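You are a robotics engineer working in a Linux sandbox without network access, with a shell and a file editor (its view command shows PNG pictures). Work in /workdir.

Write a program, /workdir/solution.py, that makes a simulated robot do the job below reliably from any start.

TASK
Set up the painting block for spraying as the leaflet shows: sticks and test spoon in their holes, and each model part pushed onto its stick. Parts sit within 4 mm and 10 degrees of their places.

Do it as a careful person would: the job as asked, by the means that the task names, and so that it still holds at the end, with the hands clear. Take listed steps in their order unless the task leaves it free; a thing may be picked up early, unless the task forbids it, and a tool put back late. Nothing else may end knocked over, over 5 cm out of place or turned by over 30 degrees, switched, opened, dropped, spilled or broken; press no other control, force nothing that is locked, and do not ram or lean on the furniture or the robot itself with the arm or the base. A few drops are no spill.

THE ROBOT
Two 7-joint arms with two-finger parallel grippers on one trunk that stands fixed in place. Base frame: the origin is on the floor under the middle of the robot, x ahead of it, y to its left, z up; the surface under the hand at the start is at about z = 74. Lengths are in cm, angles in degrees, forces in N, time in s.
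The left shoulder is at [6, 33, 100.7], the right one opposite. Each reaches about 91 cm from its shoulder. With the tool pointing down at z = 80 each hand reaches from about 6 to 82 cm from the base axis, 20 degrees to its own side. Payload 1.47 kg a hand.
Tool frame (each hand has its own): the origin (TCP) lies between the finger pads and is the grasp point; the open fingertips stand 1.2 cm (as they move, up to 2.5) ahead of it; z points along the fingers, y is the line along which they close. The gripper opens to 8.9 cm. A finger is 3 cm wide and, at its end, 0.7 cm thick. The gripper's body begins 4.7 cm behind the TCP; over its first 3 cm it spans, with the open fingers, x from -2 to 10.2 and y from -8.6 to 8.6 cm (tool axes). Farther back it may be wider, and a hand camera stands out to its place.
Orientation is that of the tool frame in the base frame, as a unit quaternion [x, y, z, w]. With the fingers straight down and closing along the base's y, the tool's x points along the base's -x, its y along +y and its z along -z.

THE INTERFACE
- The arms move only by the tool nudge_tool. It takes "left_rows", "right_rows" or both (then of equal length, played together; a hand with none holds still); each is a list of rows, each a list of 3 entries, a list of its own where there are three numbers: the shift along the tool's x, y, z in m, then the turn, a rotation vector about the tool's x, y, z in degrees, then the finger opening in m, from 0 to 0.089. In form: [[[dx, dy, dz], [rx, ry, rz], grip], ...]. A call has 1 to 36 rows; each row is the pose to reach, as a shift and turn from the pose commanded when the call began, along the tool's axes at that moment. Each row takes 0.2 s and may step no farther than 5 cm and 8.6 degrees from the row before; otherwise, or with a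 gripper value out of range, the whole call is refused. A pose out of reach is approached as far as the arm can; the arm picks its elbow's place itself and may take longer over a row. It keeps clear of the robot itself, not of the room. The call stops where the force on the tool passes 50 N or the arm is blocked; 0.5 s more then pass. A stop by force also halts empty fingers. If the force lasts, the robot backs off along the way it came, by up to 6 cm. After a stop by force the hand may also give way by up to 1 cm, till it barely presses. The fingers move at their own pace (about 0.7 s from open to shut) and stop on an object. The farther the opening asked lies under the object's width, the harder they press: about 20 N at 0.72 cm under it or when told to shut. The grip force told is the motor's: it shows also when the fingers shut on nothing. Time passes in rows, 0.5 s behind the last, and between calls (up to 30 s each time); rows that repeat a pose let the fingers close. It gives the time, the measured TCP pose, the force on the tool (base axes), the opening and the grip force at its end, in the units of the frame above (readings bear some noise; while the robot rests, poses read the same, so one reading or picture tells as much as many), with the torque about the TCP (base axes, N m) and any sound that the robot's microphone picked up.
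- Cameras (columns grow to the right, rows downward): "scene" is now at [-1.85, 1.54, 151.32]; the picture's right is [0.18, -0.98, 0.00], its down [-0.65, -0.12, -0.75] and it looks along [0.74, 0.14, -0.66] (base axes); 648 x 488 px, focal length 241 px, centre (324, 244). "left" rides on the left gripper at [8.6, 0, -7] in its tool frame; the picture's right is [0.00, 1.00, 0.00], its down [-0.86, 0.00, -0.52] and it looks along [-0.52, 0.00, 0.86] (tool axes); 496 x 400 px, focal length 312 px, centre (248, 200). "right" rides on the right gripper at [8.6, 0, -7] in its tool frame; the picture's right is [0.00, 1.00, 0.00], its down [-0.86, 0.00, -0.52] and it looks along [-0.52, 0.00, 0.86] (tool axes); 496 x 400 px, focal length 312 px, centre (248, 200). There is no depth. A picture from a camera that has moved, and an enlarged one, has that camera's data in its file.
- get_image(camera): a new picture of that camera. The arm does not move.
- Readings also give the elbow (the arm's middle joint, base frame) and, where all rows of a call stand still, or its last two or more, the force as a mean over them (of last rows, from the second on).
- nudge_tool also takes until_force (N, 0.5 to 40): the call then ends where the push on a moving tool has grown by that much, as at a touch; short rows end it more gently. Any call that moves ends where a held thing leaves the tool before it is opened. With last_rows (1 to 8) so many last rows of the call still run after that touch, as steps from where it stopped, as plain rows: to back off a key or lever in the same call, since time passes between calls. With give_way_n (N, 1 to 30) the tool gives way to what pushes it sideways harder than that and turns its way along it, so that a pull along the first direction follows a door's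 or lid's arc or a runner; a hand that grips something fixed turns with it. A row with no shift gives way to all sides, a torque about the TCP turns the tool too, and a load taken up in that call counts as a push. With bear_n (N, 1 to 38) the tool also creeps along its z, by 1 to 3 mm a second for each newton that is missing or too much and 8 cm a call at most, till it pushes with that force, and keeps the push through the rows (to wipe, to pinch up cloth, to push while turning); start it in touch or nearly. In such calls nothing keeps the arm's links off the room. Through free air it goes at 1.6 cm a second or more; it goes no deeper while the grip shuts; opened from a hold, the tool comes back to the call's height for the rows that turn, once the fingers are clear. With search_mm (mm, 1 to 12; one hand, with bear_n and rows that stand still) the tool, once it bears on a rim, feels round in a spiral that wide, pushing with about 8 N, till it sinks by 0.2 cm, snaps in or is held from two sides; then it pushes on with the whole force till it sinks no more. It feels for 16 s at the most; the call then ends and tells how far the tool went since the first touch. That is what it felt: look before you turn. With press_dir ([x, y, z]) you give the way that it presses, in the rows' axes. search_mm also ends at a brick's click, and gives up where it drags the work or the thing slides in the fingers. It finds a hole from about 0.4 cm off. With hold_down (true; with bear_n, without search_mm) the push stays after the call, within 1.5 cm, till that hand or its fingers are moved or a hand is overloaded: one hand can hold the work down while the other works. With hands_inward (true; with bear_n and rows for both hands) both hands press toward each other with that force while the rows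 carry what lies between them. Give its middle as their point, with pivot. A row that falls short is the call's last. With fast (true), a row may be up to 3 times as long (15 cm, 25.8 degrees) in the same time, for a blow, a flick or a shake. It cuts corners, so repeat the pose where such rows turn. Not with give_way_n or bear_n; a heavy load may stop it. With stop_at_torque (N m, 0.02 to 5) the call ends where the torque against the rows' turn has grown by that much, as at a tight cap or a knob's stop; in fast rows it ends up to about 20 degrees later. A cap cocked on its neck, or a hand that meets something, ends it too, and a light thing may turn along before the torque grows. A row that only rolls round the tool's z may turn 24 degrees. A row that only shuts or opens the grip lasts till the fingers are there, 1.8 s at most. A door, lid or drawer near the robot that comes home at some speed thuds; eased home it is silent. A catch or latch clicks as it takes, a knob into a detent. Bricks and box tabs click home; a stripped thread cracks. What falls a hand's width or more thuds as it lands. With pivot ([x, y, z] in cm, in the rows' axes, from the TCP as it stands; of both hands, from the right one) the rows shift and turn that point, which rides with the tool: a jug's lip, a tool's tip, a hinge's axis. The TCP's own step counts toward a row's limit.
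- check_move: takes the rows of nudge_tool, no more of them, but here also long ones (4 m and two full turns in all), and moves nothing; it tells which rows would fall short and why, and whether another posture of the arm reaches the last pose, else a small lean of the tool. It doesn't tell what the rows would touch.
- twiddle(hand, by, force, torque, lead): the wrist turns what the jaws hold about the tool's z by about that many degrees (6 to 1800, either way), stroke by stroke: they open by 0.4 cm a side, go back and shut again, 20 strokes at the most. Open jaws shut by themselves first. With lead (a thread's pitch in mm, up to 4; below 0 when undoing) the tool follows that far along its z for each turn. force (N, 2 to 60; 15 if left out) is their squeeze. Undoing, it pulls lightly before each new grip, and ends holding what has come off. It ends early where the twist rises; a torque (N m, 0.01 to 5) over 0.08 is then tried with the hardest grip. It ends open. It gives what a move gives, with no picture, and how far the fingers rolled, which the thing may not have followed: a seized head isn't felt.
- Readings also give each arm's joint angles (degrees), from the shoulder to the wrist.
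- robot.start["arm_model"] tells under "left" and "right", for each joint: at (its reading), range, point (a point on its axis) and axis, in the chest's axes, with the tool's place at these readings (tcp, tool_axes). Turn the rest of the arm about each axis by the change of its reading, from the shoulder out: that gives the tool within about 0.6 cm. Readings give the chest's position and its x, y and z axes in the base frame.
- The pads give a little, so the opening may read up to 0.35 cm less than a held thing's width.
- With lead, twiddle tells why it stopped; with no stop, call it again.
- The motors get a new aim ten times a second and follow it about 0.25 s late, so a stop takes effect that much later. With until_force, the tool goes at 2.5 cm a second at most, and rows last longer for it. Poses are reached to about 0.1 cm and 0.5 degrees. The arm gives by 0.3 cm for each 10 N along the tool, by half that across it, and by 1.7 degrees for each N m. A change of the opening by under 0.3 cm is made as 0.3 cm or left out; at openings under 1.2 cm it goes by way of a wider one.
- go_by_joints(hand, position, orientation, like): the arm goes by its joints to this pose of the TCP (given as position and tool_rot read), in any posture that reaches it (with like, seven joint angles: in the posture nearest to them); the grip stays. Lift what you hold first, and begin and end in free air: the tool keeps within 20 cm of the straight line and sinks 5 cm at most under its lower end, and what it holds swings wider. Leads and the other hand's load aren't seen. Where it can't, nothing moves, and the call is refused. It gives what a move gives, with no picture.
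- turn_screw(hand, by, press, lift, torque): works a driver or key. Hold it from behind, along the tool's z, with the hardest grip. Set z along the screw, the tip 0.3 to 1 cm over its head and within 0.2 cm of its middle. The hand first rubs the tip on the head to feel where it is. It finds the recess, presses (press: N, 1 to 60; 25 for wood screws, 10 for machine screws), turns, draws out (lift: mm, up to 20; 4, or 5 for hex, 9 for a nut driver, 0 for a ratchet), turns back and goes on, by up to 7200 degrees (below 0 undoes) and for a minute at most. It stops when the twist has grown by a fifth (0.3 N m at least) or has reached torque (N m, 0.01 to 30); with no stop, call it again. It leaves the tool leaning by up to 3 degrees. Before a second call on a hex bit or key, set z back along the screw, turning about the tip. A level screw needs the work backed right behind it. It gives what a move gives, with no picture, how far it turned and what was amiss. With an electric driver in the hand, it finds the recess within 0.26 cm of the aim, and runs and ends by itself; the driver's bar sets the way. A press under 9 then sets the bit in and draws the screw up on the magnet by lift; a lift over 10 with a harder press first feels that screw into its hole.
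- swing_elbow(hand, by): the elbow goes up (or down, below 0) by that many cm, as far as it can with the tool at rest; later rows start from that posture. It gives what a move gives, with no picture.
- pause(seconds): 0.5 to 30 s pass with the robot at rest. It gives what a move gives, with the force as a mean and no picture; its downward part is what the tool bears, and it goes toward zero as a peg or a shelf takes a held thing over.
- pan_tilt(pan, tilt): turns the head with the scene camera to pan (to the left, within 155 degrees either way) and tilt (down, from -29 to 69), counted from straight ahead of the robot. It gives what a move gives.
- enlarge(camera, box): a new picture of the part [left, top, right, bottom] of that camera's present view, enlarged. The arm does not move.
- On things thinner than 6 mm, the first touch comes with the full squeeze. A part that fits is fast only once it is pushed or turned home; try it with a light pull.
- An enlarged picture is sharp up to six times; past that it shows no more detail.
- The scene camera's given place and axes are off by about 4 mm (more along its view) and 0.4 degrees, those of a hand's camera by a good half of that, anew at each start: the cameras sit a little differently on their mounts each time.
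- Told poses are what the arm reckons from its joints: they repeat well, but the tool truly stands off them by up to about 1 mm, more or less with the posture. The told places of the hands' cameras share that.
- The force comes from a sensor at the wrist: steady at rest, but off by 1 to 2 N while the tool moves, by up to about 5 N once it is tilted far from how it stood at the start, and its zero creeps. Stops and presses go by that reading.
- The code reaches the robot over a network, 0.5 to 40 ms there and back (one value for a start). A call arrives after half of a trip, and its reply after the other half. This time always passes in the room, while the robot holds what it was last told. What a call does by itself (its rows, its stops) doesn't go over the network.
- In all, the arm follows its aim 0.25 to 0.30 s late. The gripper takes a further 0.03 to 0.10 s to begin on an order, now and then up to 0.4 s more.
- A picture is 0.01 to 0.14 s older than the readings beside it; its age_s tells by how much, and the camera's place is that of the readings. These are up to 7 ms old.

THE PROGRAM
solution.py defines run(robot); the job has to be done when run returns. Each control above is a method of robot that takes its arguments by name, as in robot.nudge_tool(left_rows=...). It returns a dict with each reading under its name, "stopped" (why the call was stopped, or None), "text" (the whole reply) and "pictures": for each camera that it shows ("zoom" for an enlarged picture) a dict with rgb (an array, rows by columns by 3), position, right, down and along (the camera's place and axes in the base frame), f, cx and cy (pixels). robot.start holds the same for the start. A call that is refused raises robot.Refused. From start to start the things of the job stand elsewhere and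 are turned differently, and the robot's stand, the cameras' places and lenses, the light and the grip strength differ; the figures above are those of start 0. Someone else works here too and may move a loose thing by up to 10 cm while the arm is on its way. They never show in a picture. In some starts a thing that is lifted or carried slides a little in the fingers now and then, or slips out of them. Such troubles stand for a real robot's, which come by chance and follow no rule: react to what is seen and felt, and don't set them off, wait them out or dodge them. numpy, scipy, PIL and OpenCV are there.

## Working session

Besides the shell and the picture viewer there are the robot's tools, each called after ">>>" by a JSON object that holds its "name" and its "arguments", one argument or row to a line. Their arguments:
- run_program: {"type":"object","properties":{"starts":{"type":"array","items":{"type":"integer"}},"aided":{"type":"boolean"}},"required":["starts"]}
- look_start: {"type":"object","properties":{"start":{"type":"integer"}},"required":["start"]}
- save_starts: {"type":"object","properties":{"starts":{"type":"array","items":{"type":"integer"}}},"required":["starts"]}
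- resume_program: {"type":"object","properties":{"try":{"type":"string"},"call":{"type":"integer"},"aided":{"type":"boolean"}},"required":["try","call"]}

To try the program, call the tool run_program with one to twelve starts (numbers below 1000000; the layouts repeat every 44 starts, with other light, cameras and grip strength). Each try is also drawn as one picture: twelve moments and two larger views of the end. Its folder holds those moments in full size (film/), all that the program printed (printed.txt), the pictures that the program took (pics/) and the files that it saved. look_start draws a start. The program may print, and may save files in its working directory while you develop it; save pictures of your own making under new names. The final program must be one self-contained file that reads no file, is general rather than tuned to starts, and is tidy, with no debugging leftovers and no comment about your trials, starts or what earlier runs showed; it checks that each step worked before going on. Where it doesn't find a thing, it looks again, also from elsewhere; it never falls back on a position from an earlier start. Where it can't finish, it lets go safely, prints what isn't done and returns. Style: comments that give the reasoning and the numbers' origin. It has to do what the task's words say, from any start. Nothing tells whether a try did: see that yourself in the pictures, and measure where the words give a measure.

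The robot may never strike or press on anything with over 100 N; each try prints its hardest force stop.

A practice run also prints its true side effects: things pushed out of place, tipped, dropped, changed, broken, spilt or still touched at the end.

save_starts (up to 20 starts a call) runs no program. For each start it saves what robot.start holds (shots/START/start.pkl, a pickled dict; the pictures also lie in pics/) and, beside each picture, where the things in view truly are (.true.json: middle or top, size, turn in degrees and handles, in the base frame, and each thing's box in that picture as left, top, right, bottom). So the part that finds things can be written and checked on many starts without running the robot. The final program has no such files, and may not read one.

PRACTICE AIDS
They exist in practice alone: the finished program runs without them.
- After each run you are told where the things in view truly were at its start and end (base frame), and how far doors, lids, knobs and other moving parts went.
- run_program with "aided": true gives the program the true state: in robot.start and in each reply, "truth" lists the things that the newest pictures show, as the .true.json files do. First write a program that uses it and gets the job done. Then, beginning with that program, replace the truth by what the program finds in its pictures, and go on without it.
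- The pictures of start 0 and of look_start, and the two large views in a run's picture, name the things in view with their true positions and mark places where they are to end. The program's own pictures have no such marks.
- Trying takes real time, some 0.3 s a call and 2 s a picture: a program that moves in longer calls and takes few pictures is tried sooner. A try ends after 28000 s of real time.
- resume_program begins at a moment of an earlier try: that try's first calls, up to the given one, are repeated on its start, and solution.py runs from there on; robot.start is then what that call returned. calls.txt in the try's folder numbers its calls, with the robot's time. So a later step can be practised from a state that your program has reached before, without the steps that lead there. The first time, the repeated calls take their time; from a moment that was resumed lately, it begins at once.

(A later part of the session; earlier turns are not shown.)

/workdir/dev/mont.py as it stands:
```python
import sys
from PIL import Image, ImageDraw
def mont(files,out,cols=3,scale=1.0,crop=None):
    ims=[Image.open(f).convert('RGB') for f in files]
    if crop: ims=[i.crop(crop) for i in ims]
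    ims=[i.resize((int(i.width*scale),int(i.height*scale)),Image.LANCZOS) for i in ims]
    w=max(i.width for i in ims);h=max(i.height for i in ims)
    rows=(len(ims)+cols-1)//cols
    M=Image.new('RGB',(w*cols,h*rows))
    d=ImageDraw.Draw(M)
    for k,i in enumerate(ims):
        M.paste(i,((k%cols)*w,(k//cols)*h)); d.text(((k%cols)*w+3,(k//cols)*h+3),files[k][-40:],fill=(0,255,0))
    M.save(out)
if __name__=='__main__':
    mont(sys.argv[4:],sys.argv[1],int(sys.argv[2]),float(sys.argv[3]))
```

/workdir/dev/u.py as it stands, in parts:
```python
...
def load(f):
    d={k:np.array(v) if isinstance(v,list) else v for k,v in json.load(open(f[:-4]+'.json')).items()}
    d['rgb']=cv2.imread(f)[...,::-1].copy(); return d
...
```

View /tmp/m.png

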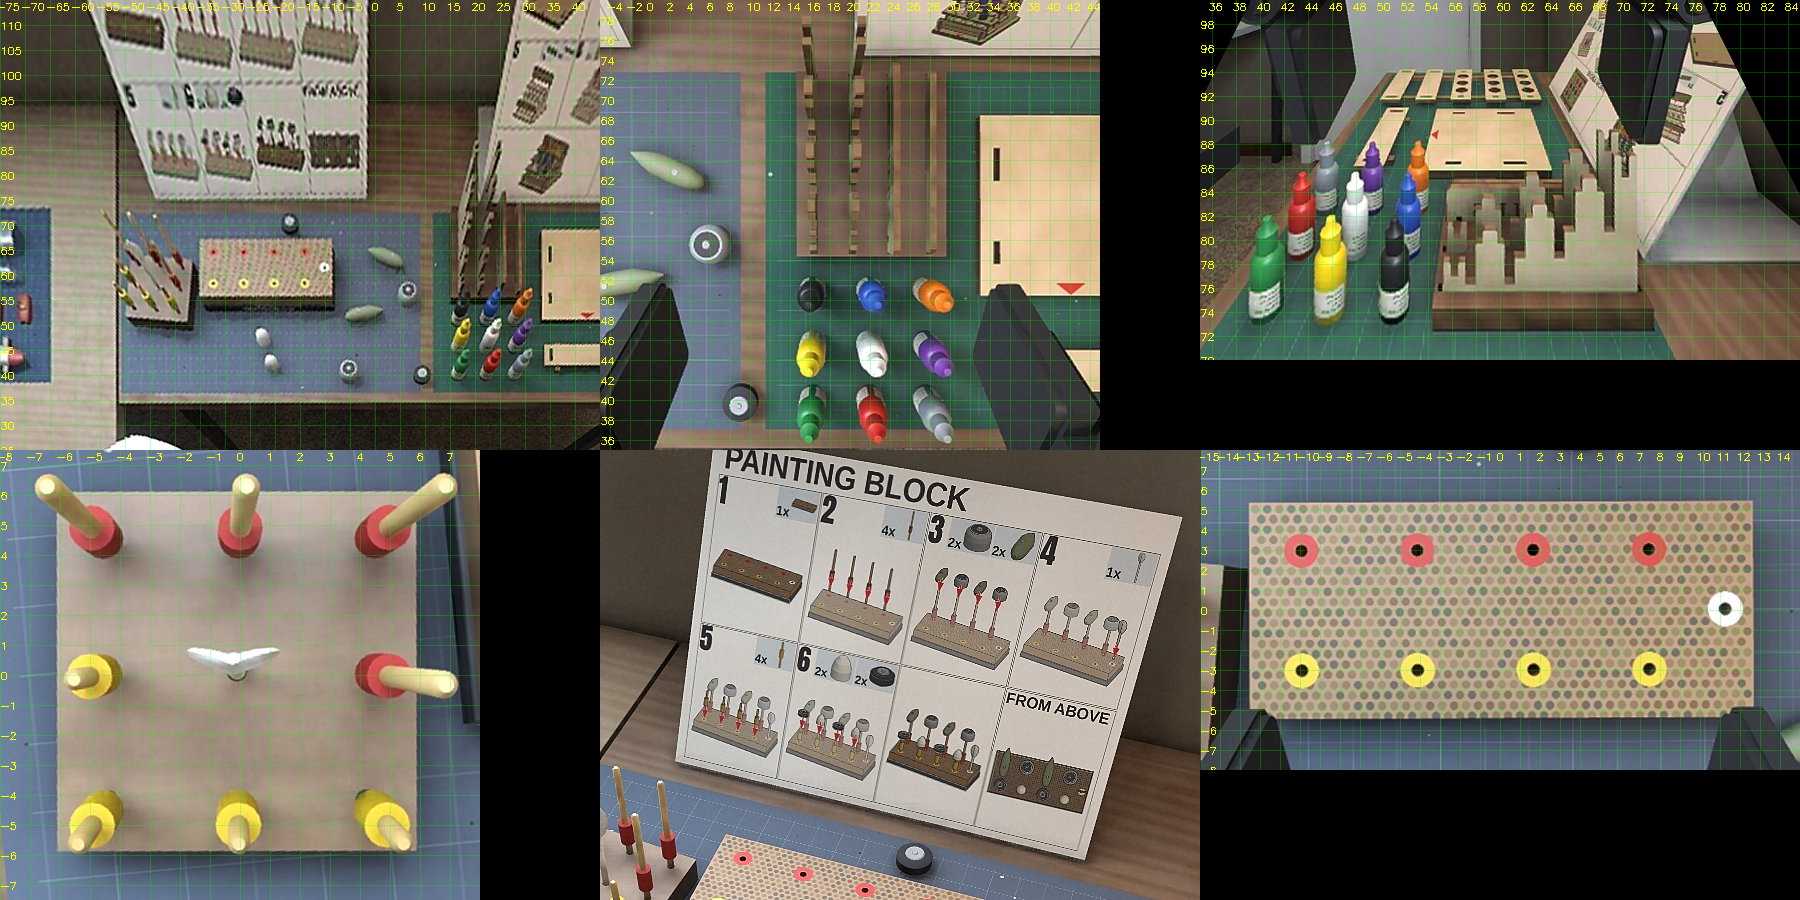

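```bash
cd /workdir; ls; ls dev; ls runs; cat dev/lib0.py; cat dev/kin0.py; cat dev/u.py
```

```text
dev
pics
runs
shots
solution.py
start0
e1.py
e2.py
e3.py
e4.py
e5.py
e6.py
kin0.py
lib0.py
m1.py
m2.py
m3.py
mont.py
ortho.py
u.py
002_start1
003_start5
004_start5
005_start2
006_start2
007_start2
008_start2
009_start2
010_start2
011_start0
011_start1
011_start10
011_start11
011_start13
011_start3
011_start6
011_start7
import time, pickle
import numpy as np
from scipy.spatial.transform import Rotation as Rot
np.set_printoptions(precision=2, suppress=True, linewidth=200)
DOWN = np.diag([-1.0, 1.0, -1.0])
def rz(a): return Rot.from_euler('z', a, degrees=True).as_matrix()
def ry(a): return Rot.from_euler('y', a, degrees=True).as_matrix()
def rx(a): return Rot.from_euler('x', a, degrees=True).as_matrix()
def ori(yaw=0, tilt=0, roll=0):
    # tilt>0: fingers point away from camera side (forward at yaw 0)
    return rz(yaw) @ ry(-tilt) @ rx(roll) @ DOWN
CAMP = np.array([8.6, 0, -7.0]); CAMA = np.array([-0.5175, 0, 0.8557])
def proj(pic, P):
    d = np.asarray(P, float) - pic['position']
    z = d @ pic['along']
    return np.stack([pic['cx'] + pic['f'] * (d @ pic['right']) / z, pic['cy'] + pic['f'] * (d @ pic['down']) / z], -1)
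class B:
    def __init__(s, robot):
        s.r = robot; s.st = dict(robot.start); s.grip = {h: robot.start[h + '_gripper_width'] for h in ('left', 'right')}
        s.truth = robot.start.get('truth'); s.log = []
    def upd(s, r):
        s.st.update(r)
        if r.get('truth'): s.truth = r['truth']
        return r
    def pose(s, h):
        return np.array(s.st[h + '_position'], float), Rot.from_quat(s.st[h + '_tool_rot']).as_matrix()
    def move(s, h, p=None, R=None, grip=None, step=4.5, rstep=8, hold=0, **kw):
        while True:
            p0, R0 = s.pose(h)
            p = p0 if p is None else np.asarray(p, float); R = R0 if R is None else R
            if grip is not None: s.grip[h] = grip
            d = R0.T @ (p - p0); w = Rot.from_matrix(R0.T @ R).as_rotvec(degrees=True)
            n = max(1, int(np.ceil(max(np.linalg.norm(d) / step, np.linalg.norm(w) / rstep))))
            rows = [[(d * k / n / 100).tolist(), (w * k / n).tolist(), min(0.089, s.grip[h] / 100)] for k in range(1, n + 1)]
            rows += rows[-1:] * hold
            r = s.upd(s.r.nudge_tool(**{h + '_rows': rows[:36]}, **kw))
            if len(rows) <= 36 or r['stopped']: return r
    def rel(s, h, d, grip=None, n=1, hold=0, **kw):
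        p0, R0 = s.pose(h)
        if grip is not None: s.grip[h] = grip
        d = R0.T @ np.asarray(d, float)
        rows = [[(d * k / n / 100).tolist(), [0, 0, 0], min(0.089, s.grip[h] / 100)] for k in range(1, n + 1)]
        rows += rows[-1:] * hold
        return s.upd(s.r.nudge_tool(**{h + '_rows': rows}, **kw))
    def say(s, h, tag=''):
        p, R = s.pose(h); t = s.st
        print(tag, 't', t['time_s'], 'p', p, 'F', t[h + '_force'], 'T', t[h + '_wrist_torque'], 'w', t[h + '_gripper_width'], t[h + '_gripper_force'], 'stop', t['stopped'], 'q', t[h + '_joint angles'])
        ex = [l for l in t['text'].split('\n') if not l.startswith(('left_', 'right_', 'time_s', 'chest', 'head pan', 'left joints', 'right joints'))]
        if ex: print('   >>', ex)
    def pic(s, c):
        return s.upd(s.r.get_image(camera=c))['pictures'][c]
    def cam(s, c):
        p0 = s.r.start['pictures'][c] if c in s.r.start['pictures'] else None
        if p0 is None:
            p0 = s.r.start['pictures'][c] = s.pic(c)
        if c == 'scene': return p0
        p, R = s.pose(c)
        return dict(position=p + R @ CAMP, right=R[:, 1], down=R @ np.array([-0.8557, 0, -0.5175]), along=R @ CAMA, f=p0['f'], cx=p0['cx'], cy=p0['cy'])
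    def zoom(s, c, P, size):
        cam = s.cam(c); u, v = proj(cam, P); W, H = cam['cx'] * 2, cam['cy'] * 2
        hw = min(W / 2, size / 2 * cam['f'] / ((np.asarray(P) - cam['position']) @ cam['along'])); hh = hw * H / W
        u = np.clip(u, hw, W - hw); v = np.clip(v, hh, H - hh)
        return s.upd(s.r.enlarge(camera=c, box=[int(round(a)) for a in (u - hw, v - hh, u + hw, v + hh)]))['pictures']['zoom']
    def look(s, h, P, dist, R):
        s.move(h, np.asarray(P) - R @ (CAMP + CAMA * dist), R)
    def things(s, name):
        return [t for t in s.truth if name in t['name']]
class Kin:
    def __init__(s, start, h):
        m = start['arm_model'][h]; C = np.array(start['chest axes']).T; c = np.array(start['chest position'])
        s.at = np.array(m['at']); s.lo, s.hi = np.array(m['range']).T
        s.pt = np.array(m['point']) @ C.T + c; s.ax = np.array(m['axis']) @ C.T
        s.ax /= np.linalg.norm(s.ax, axis=1)[:, None]
        s.tcp = C @ m['tcp'] + c; s.R0 = C @ np.array(m['tool_axes']).T
        s.sign = 1 if h == 'right' else -1
    def fk(s, q):
        q = np.atleast_2d(q); n = len(q)
        R = np.tile(np.eye(3), (n, 1, 1)); t = np.zeros((n, 3)); A = []; P = []
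        for i in range(7):
            A.append(R @ s.ax[i]); P.append(R @ s.pt[i] + t)
            Ri = Rot.from_rotvec(np.radians(q[:, i] - s.at[i])[:, None] * s.ax[i]).as_matrix()
            R = R @ Ri; t = P[-1] - R @ s.pt[i]
        return R @ s.tcp + t, R @ s.R0, np.stack(A, 1), np.stack(P, 1)
    def ik(s, p, R, it=60):
        p = np.atleast_2d(p); R = R.reshape(-1, 3, 3); n = len(p)
        w = p - 24.7 * R[:, :, 2] - s.pt[0]
        az = np.degrees(np.arctan2(w[:, 1], w[:, 0])) * s.sign
        q = np.tile([0, 20., 0, 80, 0, 70, 0], (n, 1)); q[:, 0] = az
        _, R1, _, _ = s.fk(q)
        D = np.einsum('nji,njk->nik', R1, R)
        q[:, 6] = s.sign * np.degrees(np.arctan2(D[:, 1, 0] - D[:, 0, 1], D[:, 0, 0] + D[:, 1, 1]))
        for _ in range(it):
            p1, R1, A, P = s.fk(q)
            e = np.hstack([p - p1, 30 * Rot.from_matrix(R @ R1.transpose(0, 2, 1)).as_rotvec()])
            J = np.concatenate([np.cross(A, p1[:, None] - P), 30 * A], 2).transpose(0, 2, 1)
            J[:, :, 2] = 0
            dq = np.degrees(np.einsum('nij,ni->nj', J, np.linalg.solve(J @ J.transpose(0, 2, 1) + 4 * np.eye(6), e[..., None])[..., 0]))
            q += dq * np.minimum(1, 15 / (np.abs(dq).max(1) + 1e-9))[:, None]
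            q[:, 6] = (q[:, 6] + 180) % 360 - 180
        return q, np.linalg.norm(e, axis=1)
def joints(b, h, p, R):
    q, e = Kin(b.start0, h).ik(np.array(p, float), R)
    r = b.upd(b.r.go_by_joints(hand=h, position=[float(a) for a in p], orientation=Rot.from_matrix(R).as_quat().tolist(), like=np.clip(q[0],-174,174).tolist()))

    return r
def jlook(b, h, P, dist, R):
    return joints(b, h, np.asarray(P) - R @ (CAMP + CAMA * dist), R)
def ln(b,h,tag=''):
    t=b.st
    ex = [l for l in t['text'].split('\n') if not l.startswith(('left_', 'right_', 'time_s', 'chest', 'head pan', 'left joints', 'right joints'))]
    print(tag, t['time_s'], t[h+'_position'], 'F', t[h+'_force'], 'T', t[h+'_wrist_torque'], 'w', t[h+'_gripper_width'], t[h+'_gripper_force'], t['stopped'] or '', ex or '')
def near(b,P,cam='scene'):
    b.zoom(cam,P,16)
    t=min(b.truth,key=lambda t:np.linalg.norm(np.array(t['centre'])-P)); print('   truth',t['name'],t['centre'],t['yaw'],t['tilt'],t['foot_top_z'])
import json, glob, numpy as np, cv2, sys
np.set_printoptions(precision=2, suppress=True, linewidth=200)
def load(f):
    d={k:np.array(v) if isinstance(v,list) else v for k,v in json.load(open(f[:-4]+'.json')).items()}
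    d['rgb']=cv2.imread(f)[...,::-1].copy(); return d
def proj(pic, P):
    d = np.asarray(P, float) - pic['position']
    z = d @ pic['along']
    return np.stack([pic['cx'] + pic['f'] * (d @ pic['right']) / z, pic['cy'] + pic['f'] * (d @ pic['down']) / z], -1)
def plane(pic,o,a,b,ar,br,res,grid=1):
    """a right, b up"""
    o,a,b=map(np.array,(o,a,b))
    A,Bv=np.meshgrid(np.arange(ar[0],ar[1],1/res),np.arange(br[1],br[0],-1/res))
    uv=proj(pic,o+A[...,None]*a+Bv[...,None]*b).astype(np.float32)
    im=cv2.remap(pic['rgb'],uv[...,0]-.5,uv[...,1]-.5,cv2.INTER_CUBIC)
    if grid:
        g=im.copy()
        for x in np.arange(np.ceil(ar[0]/grid)*grid,ar[1],grid):
            u=int(round((x-ar[0])*res)); cv2.line(g,(u,0),(u,9999),(0,255,0),1)
        for y in np.arange(np.ceil(br[0]/grid)*grid,br[1],grid):
            v=int(round((br[1]-y)*res)); cv2.line(g,(0,v),(9999,v),(0,255,0),1)
        im=cv2.addWeighted(im,.75,g,.25,0)
        for x in np.arange(np.ceil(ar[0]/grid)*grid,ar[1],grid): cv2.putText(im,'%g'%x,(int((x-ar[0])*res)-4,10),0,.35,(255,255,0),1)
        for y in np.arange(np.ceil(br[0]/grid)*grid,br[1],grid): cv2.putText(im,'%g'%y,(0,int((br[1]-y)*res)+4),0,.35,(255,255,0),1)
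    return im
def sheet(ims,cols,out='/tmp/m.png'):
    h=max(i.shape[0] for i in ims);w=max(i.shape[1] for i in ims)
    rows=(len(ims)+cols-1)//cols; M=np.zeros((h*rows,w*cols,3),np.uint8)
    for k,i in enumerate(ims): M[k//cols*h:k//cols*h+i.shape[0],k%cols*w:k%cols*w+i.shape[1]]=i
    cv2.imwrite(out,M[...,::-1])
```

View /workdir/start0/pics/000_scene.png

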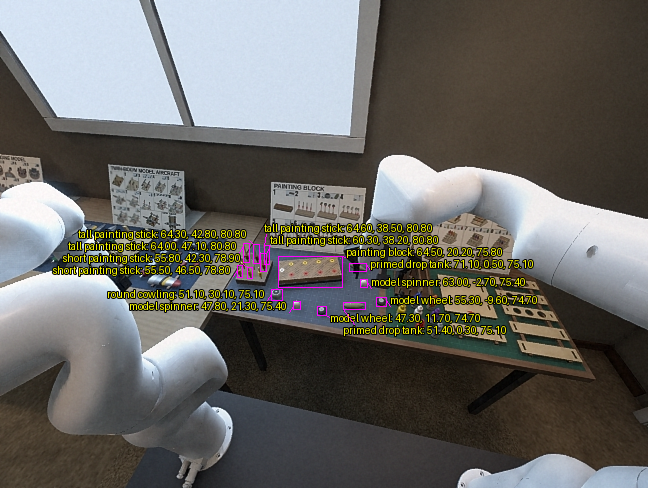

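```bash
cd /workdir; cat dev/e6.py; ls runs/011_start0/pics runs/011_start0; python3 dev/mont.py /tmp/m.png 3 1 runs/011_start11/pics/*00[5-9]*.png runs/011_start11/pics/010*.png; python3 -c "
import pickle
t=pickle.load(open('runs/011_start11/truth.pkl','rb'))
print(type(t),len(t)); print(t[0] if isinstance(t,list) else list(t.items())[0])" | cut -c1-1500
```

```text
def run(robot):
    b = B(robot); b.start0 = robot.start
    t=time.time()
    joints(b, 'right', [35, -50, 110], ori(150, 0))
    joints(b, 'left', [30, 65, 110], ori(230, 0))
    b.upd(robot.pan_tilt(pan=10,tilt=50)); robot.start['pictures']['scene']=b.pic('scene')
    b.zoom('scene',[62,10,74],100)
    for x in (48,72):
        for y in (30,-5):
            b.zoom('scene',[x,y,74],48)
    pickle.dump(b.truth,open('truth.pkl','wb'))
    for P in ([52,30,74],[70,30,74],[70,10,74]):
        jlook(b,'left',P,36,ori(180,-31.2)); b.pic('left')
    joints(b, 'left', [30, 65, 110], ori(230, 0))
    for P in ([52,-5,74],[74,-10,74]):
        jlook(b,'right',P,36,ori(180,-31.2)); b.pic('right')
    print(time.time()-t)
runs/011_start0:
calls.txt
film
film.png
pics
printed.txt
solution.py
truth.pkl

runs/011_start0/pics:
000_left.json
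000_left.png
000_right.json
000_right.png
000_scene.json
000_scene.png
005_scene.json
005_scene.png
006_zoom.json
006_zoom.png
007_zoom.json
007_zoom.png
008_zoom.json
008_zoom.png
009_zoom.json
009_zoom.png
010_zoom.json
010_zoom.png
012_left.json
012_left.png
014_left.json
014_left.png
017_left.json
017_left.png
021_right.json
021_right.png
023_right.json
023_right.png
<class 'list'> 16
{'name': 'painting block', 'centre': [73.2, 17.8, 75.8], 'size': [25.8, 11.4, 3.6], 'yaw': -25.0, 'tilt': 0, 'foot_top_z': [74.0, 77.6]}
```

View /tmp/m.png

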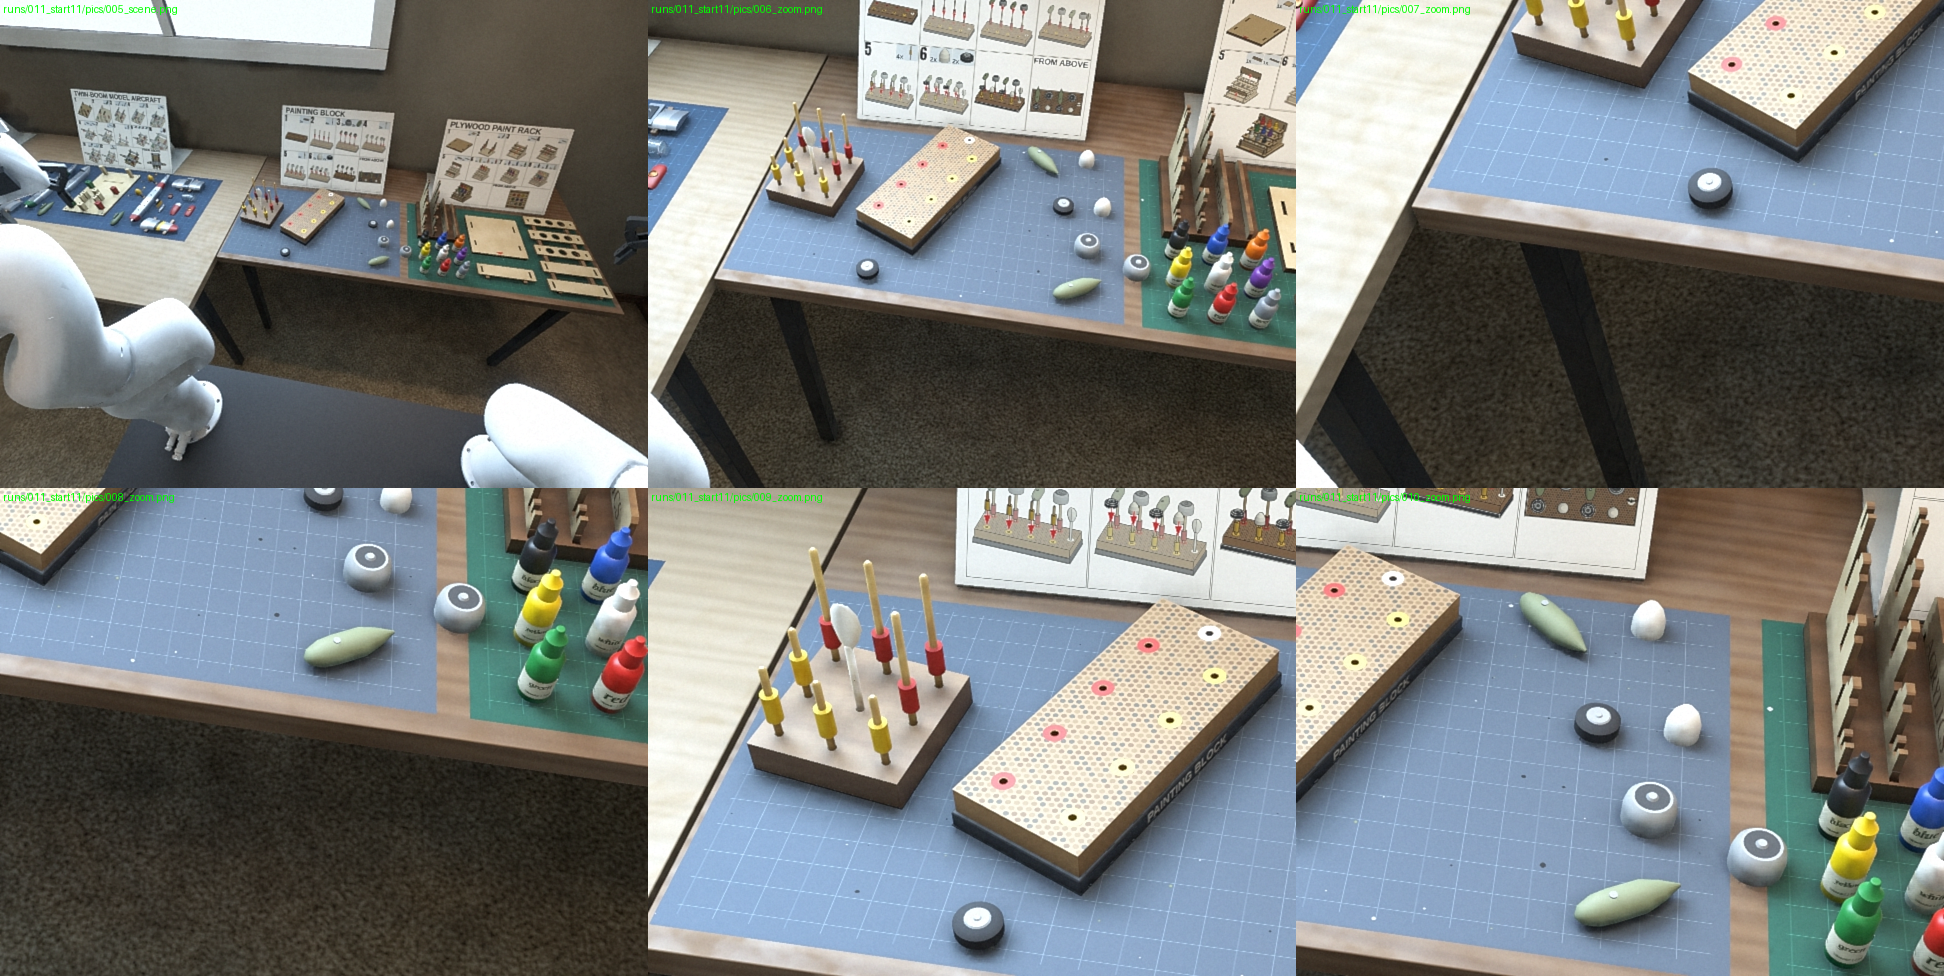

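```bash
cd /workdir; ls runs/009_start2/pics runs/010_start2/pics runs/006_start2/pics | grep png | tr '\n' ' '; python3 dev/mont.py /tmp/m.png 4 1 runs/011_start11/pics/01[247]*.png runs/011_start11/pics/023*.png $(ls runs/009_start2/pics/*.png | tail -4) $(ls runs/010_start2/pics/*.png | tail -4)
```

```text
000_left.png 000_right.png 000_scene.png 005_right.png 007_left.png 009_zoom.png 010_left.png 012_zoom.png 013_left.png 016_zoom.png 017_left.png 019_zoom.png 020_left.png 021_right.png 023_left.png 026_zoom.png 028_zoom.png 030_zoom.png 032_zoom.png 033_right.png 000_left.png 000_right.png 000_scene.png 009_zoom.png 015_zoom.png 019_zoom.png 020_zoom.png 045_zoom.png 046_zoom.png 052_zoom.png 057_zoom.png 058_zoom.png 065_left.png 066_zoom.png 068_zoom.png 073_right.png 074_zoom.png 075_zoom.png 080_zoom.png 081_zoom.png 101_zoom.png 109_zoom.png 110_zoom.png 
```

View /tmp/m.png

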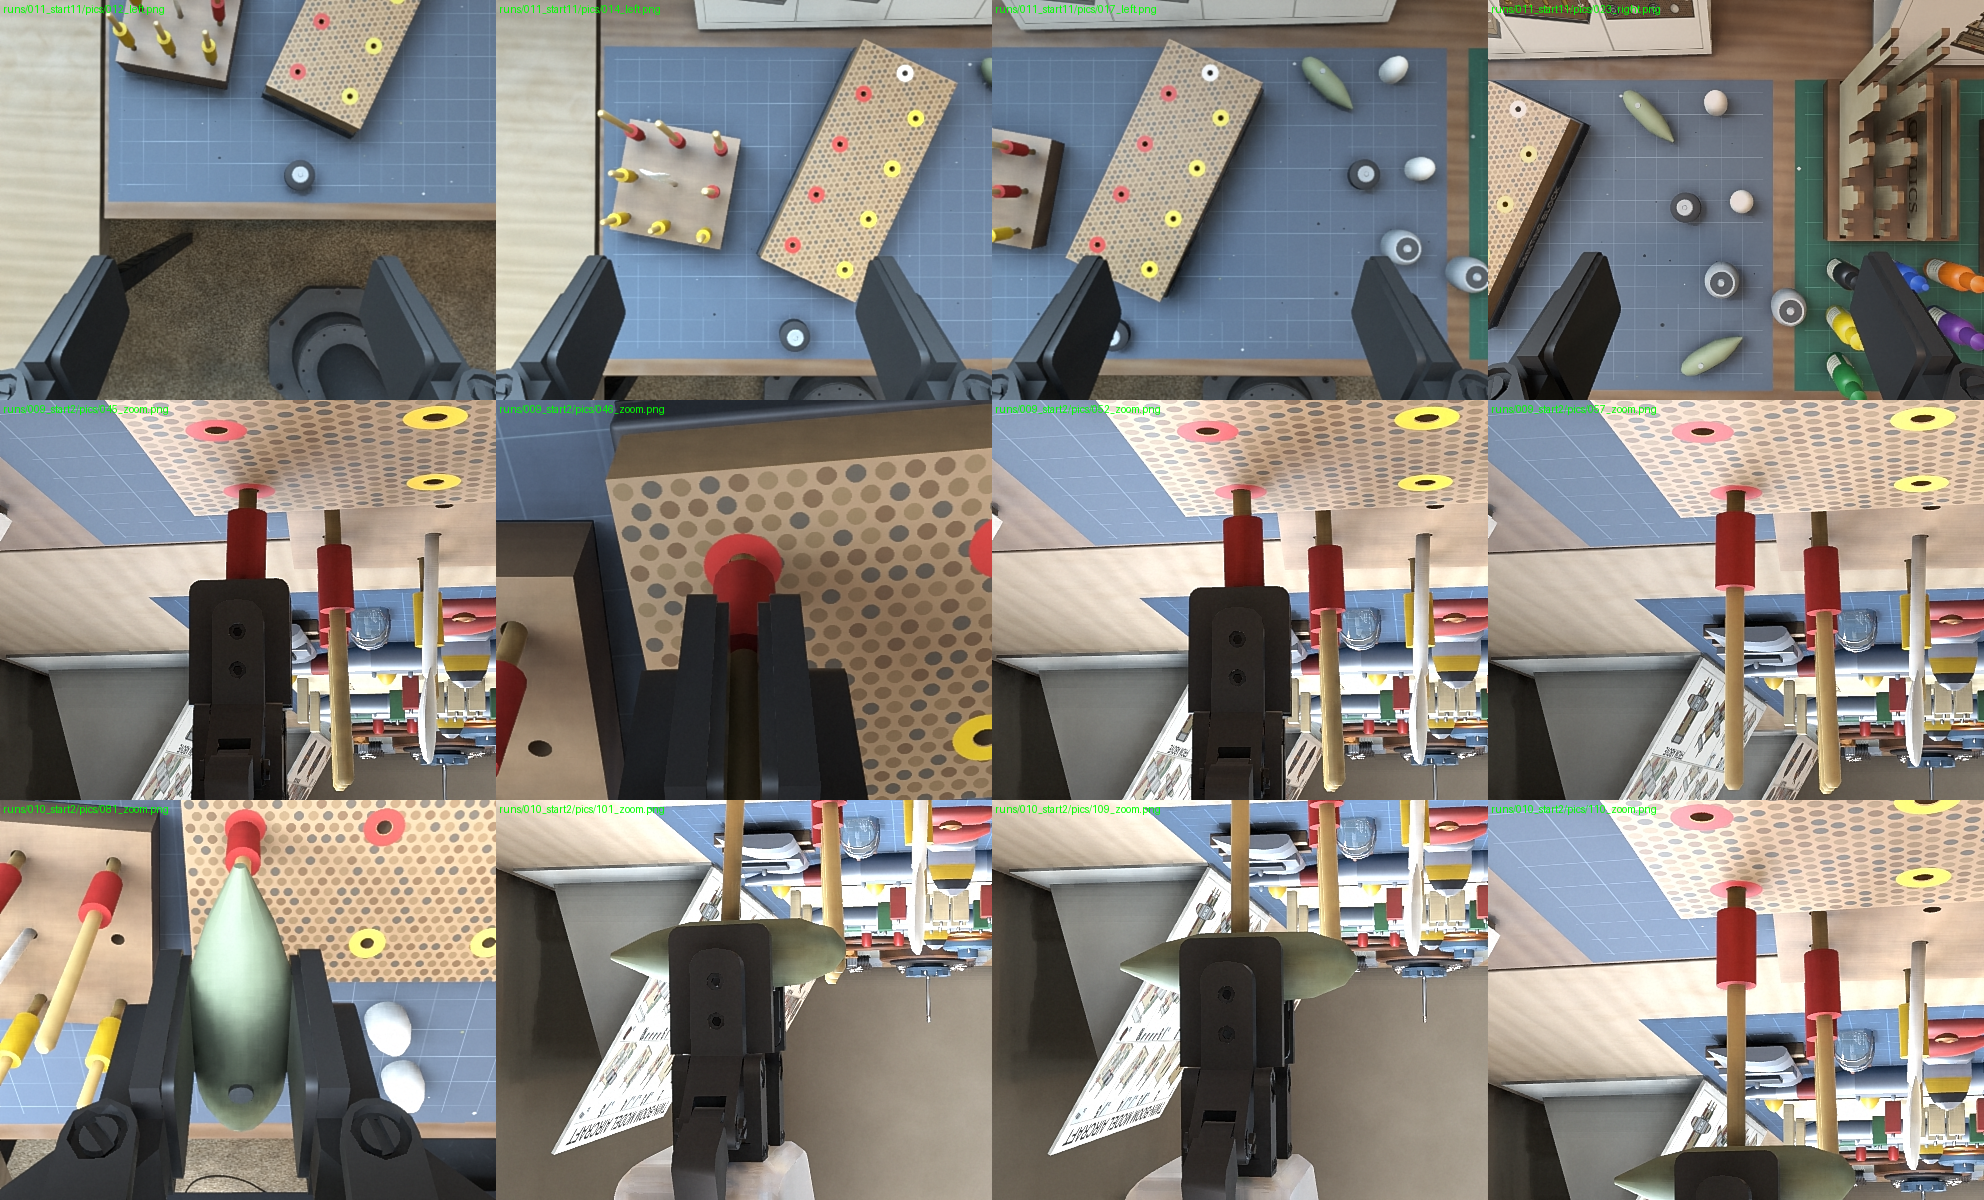

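```bash
cd /workdir; cat runs/011_start11/pics/014_left.json; echo; cat runs/011_start11/pics/009_zoom.json; echo; cut -c1-150 runs/011_start11/calls.txt; df -h /workdir | tail -1; python3 -c "
import pickle,sys,cv2,numpy,scipy
print(sys.version,cv2.__version__,numpy.__version__,scipy.__version__)
s=pickle.load(open('shots/0/start.pkl','rb'))
print(s['arm_model']['left']); print({k:v for k,v in s['pictures']['left'].items() if k!='rgb'})
for t in pickle.load(open('runs/011_start11/truth.pkl','rb')): print(t)
"
```

```text
{"position": [69.81, 30.05, 109.88], "right": [0.0014, -1.0, 0.0047], "down": [-1.0, -0.0014, -0.0022], "along": [0.0022, -0.0047, -1.0], "f": 312.5, "cx": 248.0, "cy": 200.0, "age_s": 0.046}
{"position": [-2.55, 1.37, 150.11], "right": [0.1757, -0.9844, 0.0], "down": [-0.7546, -0.1347, -0.6423], "along": [0.6323, 0.1129, -0.7665], "f": 1468.0, "cx": 526.5, "cy": 395.9, "age_s": 0.034}
1 3.5 s go_by_joints
2 7.0 s go_by_joints
3 8.1 s pan_tilt
4 8.1 s get_image
5 8.1 s enlarge
6 8.1 s enlarge
7 8.1 s enlarge
8 8.1 s enlarge
9 8.1 s enlarge
10 10.1 s go_by_joints
11 10.1 s get_image
12 12.3 s go_by_joints
13 12.3 s get_image
14 13.7 s go_by_joints
15 13.7 s get_image
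16 16.7 s go_by_joints
17 19.5 s go_by_joints
18 19.5 s get_image
19 21.0 s go_by_joints
20 21.0 s get_image
/dev/vda        252G  1.6G   80G   2% /
3.13.15 (main, Aug  5 2026, 12:25:43) [GCC 15.3.0] 4.12.0 2.3.5 1.16.1
{'at': [-57.97, -14.51, 2.02, 125.98, 0.57, 68.54, 123.82], 'range': [[-175.0, 175.0], [-116.0, 118.0], [-175.0, 175.0], [-3.0, 181.0], [-175.0, 175.0], [-95.0, 178.0], [-175.0, 175.0]], 'point': [[6.0, 33.0, 0.0], [6.0, 33.0, 0.0], [2.11, 26.77, 28.36], [4.96, 30.98, 29.68], [24.32, 59.79, 24.35], [24.32, 59.79, 24.35], [28.54, 66.11, 14.65]], 'axis': [[0.0, 0.0, -1.0], [-0.8478, 0.5303, 0.0], [0.1329, 0.2125, -0.9681], [-0.8292, 0.5588, 0.0088], [-0.5174, -0.7735, 0.3661], [-0.8313, 0.5558, -0.0005], [-0.0003, 0.0005, 1.0]], 'slides': [False, False, False, False, False, False, False], 'tcp': [28.55, 66.1, -0.33], 'tool_axes': [[-1.0, -0.0009, -0.0003], [-0.0009, 1.0, -0.0005], [0.0003, -0.0005, -1.0]]}
{'position': array([ 19.95,  66.17, 107.28]), 'right': array([-9.e-04,  1.e+00, -4.e-04]), 'down': array([0.8556, 0.0009, 0.5177]), 'along': array([ 0.5177,  0.    , -0.8556]), 'f': 312.5, 'cx': 248.0, 'cy': 200.0, 'age_s': 0.031}
{'name': 'painting block', 'centre': [73.2, 17.8, 75.8], 'size': [25.8, 11.4, 3.6], 'yaw': -25.0, 'tilt': 0, 'foot_top_z': [74.0, 77.6]}
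{'name': 'short painting stick', 'centre': [68.1, 42.1, 78.8], 'size': [1.3, 1.3, 8.5], 'yaw': -100.0, 'tilt': 2, 'foot_top_z': [74.6, 83.1]}
{'name': 'model wheel', 'centre': [54.9, 24.1, 74.7], 'size': [3.4, 3.4, 1.5], 'yaw': 110.0, 'tilt': 0, 'foot_top_z': [74.0, 75.5]}
{'name': 'short painting stick', 'centre': [67.4, 37.9, 78.9], 'size': [1.3, 1.3, 8.5], 'yaw': -100.0, 'tilt': 2, 'foot_top_z': [74.6, 83.1]}
{'name': 'model spinner', 'centre': [84.9, -7.4, 75.4], 'size': [2.6, 2.6, 2.8], 'yaw': -83.0, 'tilt': 0, 'foot_top_z': [74.0, 76.8]}
{'name': 'short painting stick', 'centre': [66.6, 33.7, 78.9], 'size': [1.3, 1.3, 8.5], 'yaw': -100.0, 'tilt': 2, 'foot_top_z': [74.6, 83.1]}
{'name': 'model wheel', 'centre': [73.0, -4.0, 74.7], 'size': [3.4, 3.4, 1.5], 'yaw': -127.0, 'tilt': 0, 'foot_top_z': [74.0, 75.5]}
{'name': 'short painting stick', 'centre': [72.4, 41.4, 78.9], 'size': [1.3, 1.3, 8.5], 'yaw': -100.0, 'tilt': 2, 'foot_top_z': [74.6, 83.1]}
{'name': 'model spinner', 'centre': [73.7, -10.3, 75.4], 'size': [2.6, 2.6, 2.8], 'yaw': -173.0, 'tilt': 0, 'foot_top_z': [74.0, 76.8]}
{'name': 'tall painting stick', 'centre': [70.8, 32.9, 80.8], 'size': [1.3, 1.3, 12.5], 'yaw': -100.0, 'tilt': 2, 'foot_top_z': [74.6, 87.1]}
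{'name': 'primed drop tank', 'centre': [83.2, 0.1, 75.1], 'size': [7.8, 2.3, 2.2], 'yaw': -136.0, 'tilt': 0, 'foot_top_z': [74.0, 76.2]}
{'name': 'tall painting stick', 'centre': [76.6, 40.6, 80.8], 'size': [1.3, 1.3, 12.5], 'yaw': -100.0, 'tilt': 2, 'foot_top_z': [74.6, 87.1]}
{'name': 'round cowling', 'centre': [61.8, -15.7, 75.1], 'size': [3.9, 3.9, 2.3], 'yaw': -54.0, 'tilt': 0, 'foot_top_z': [74.0, 76.3]}
{'name': 'tall painting stick', 'centre': [75.8, 36.3, 80.8], 'size': [1.3, 1.3, 12.5], 'yaw': -100.0, 'tilt': 2, 'foot_top_z': [74.6, 87.1]}
{'name': 'primed drop tank', 'centre': [56.5, -7.0, 75.1], 'size': [7.8, 2.3, 2.2], 'yaw': -60.0, 'tilt': 0, 'foot_top_z': [74.0, 76.2]}
{'name': 'tall painting stick', 'centre': [75.0, 32.1, 80.8], 'size': [1.3, 1.3, 12.5], 'yaw': -100.0, 'tilt': 2, 'foot_top_z': [74.6, 87.1]}
```

```bash
cd /workdir; python3 dev/mont.py /tmp/m.png 3 1 runs/011_start*/pics/006_zoom.png
```

```text
(no output)
```

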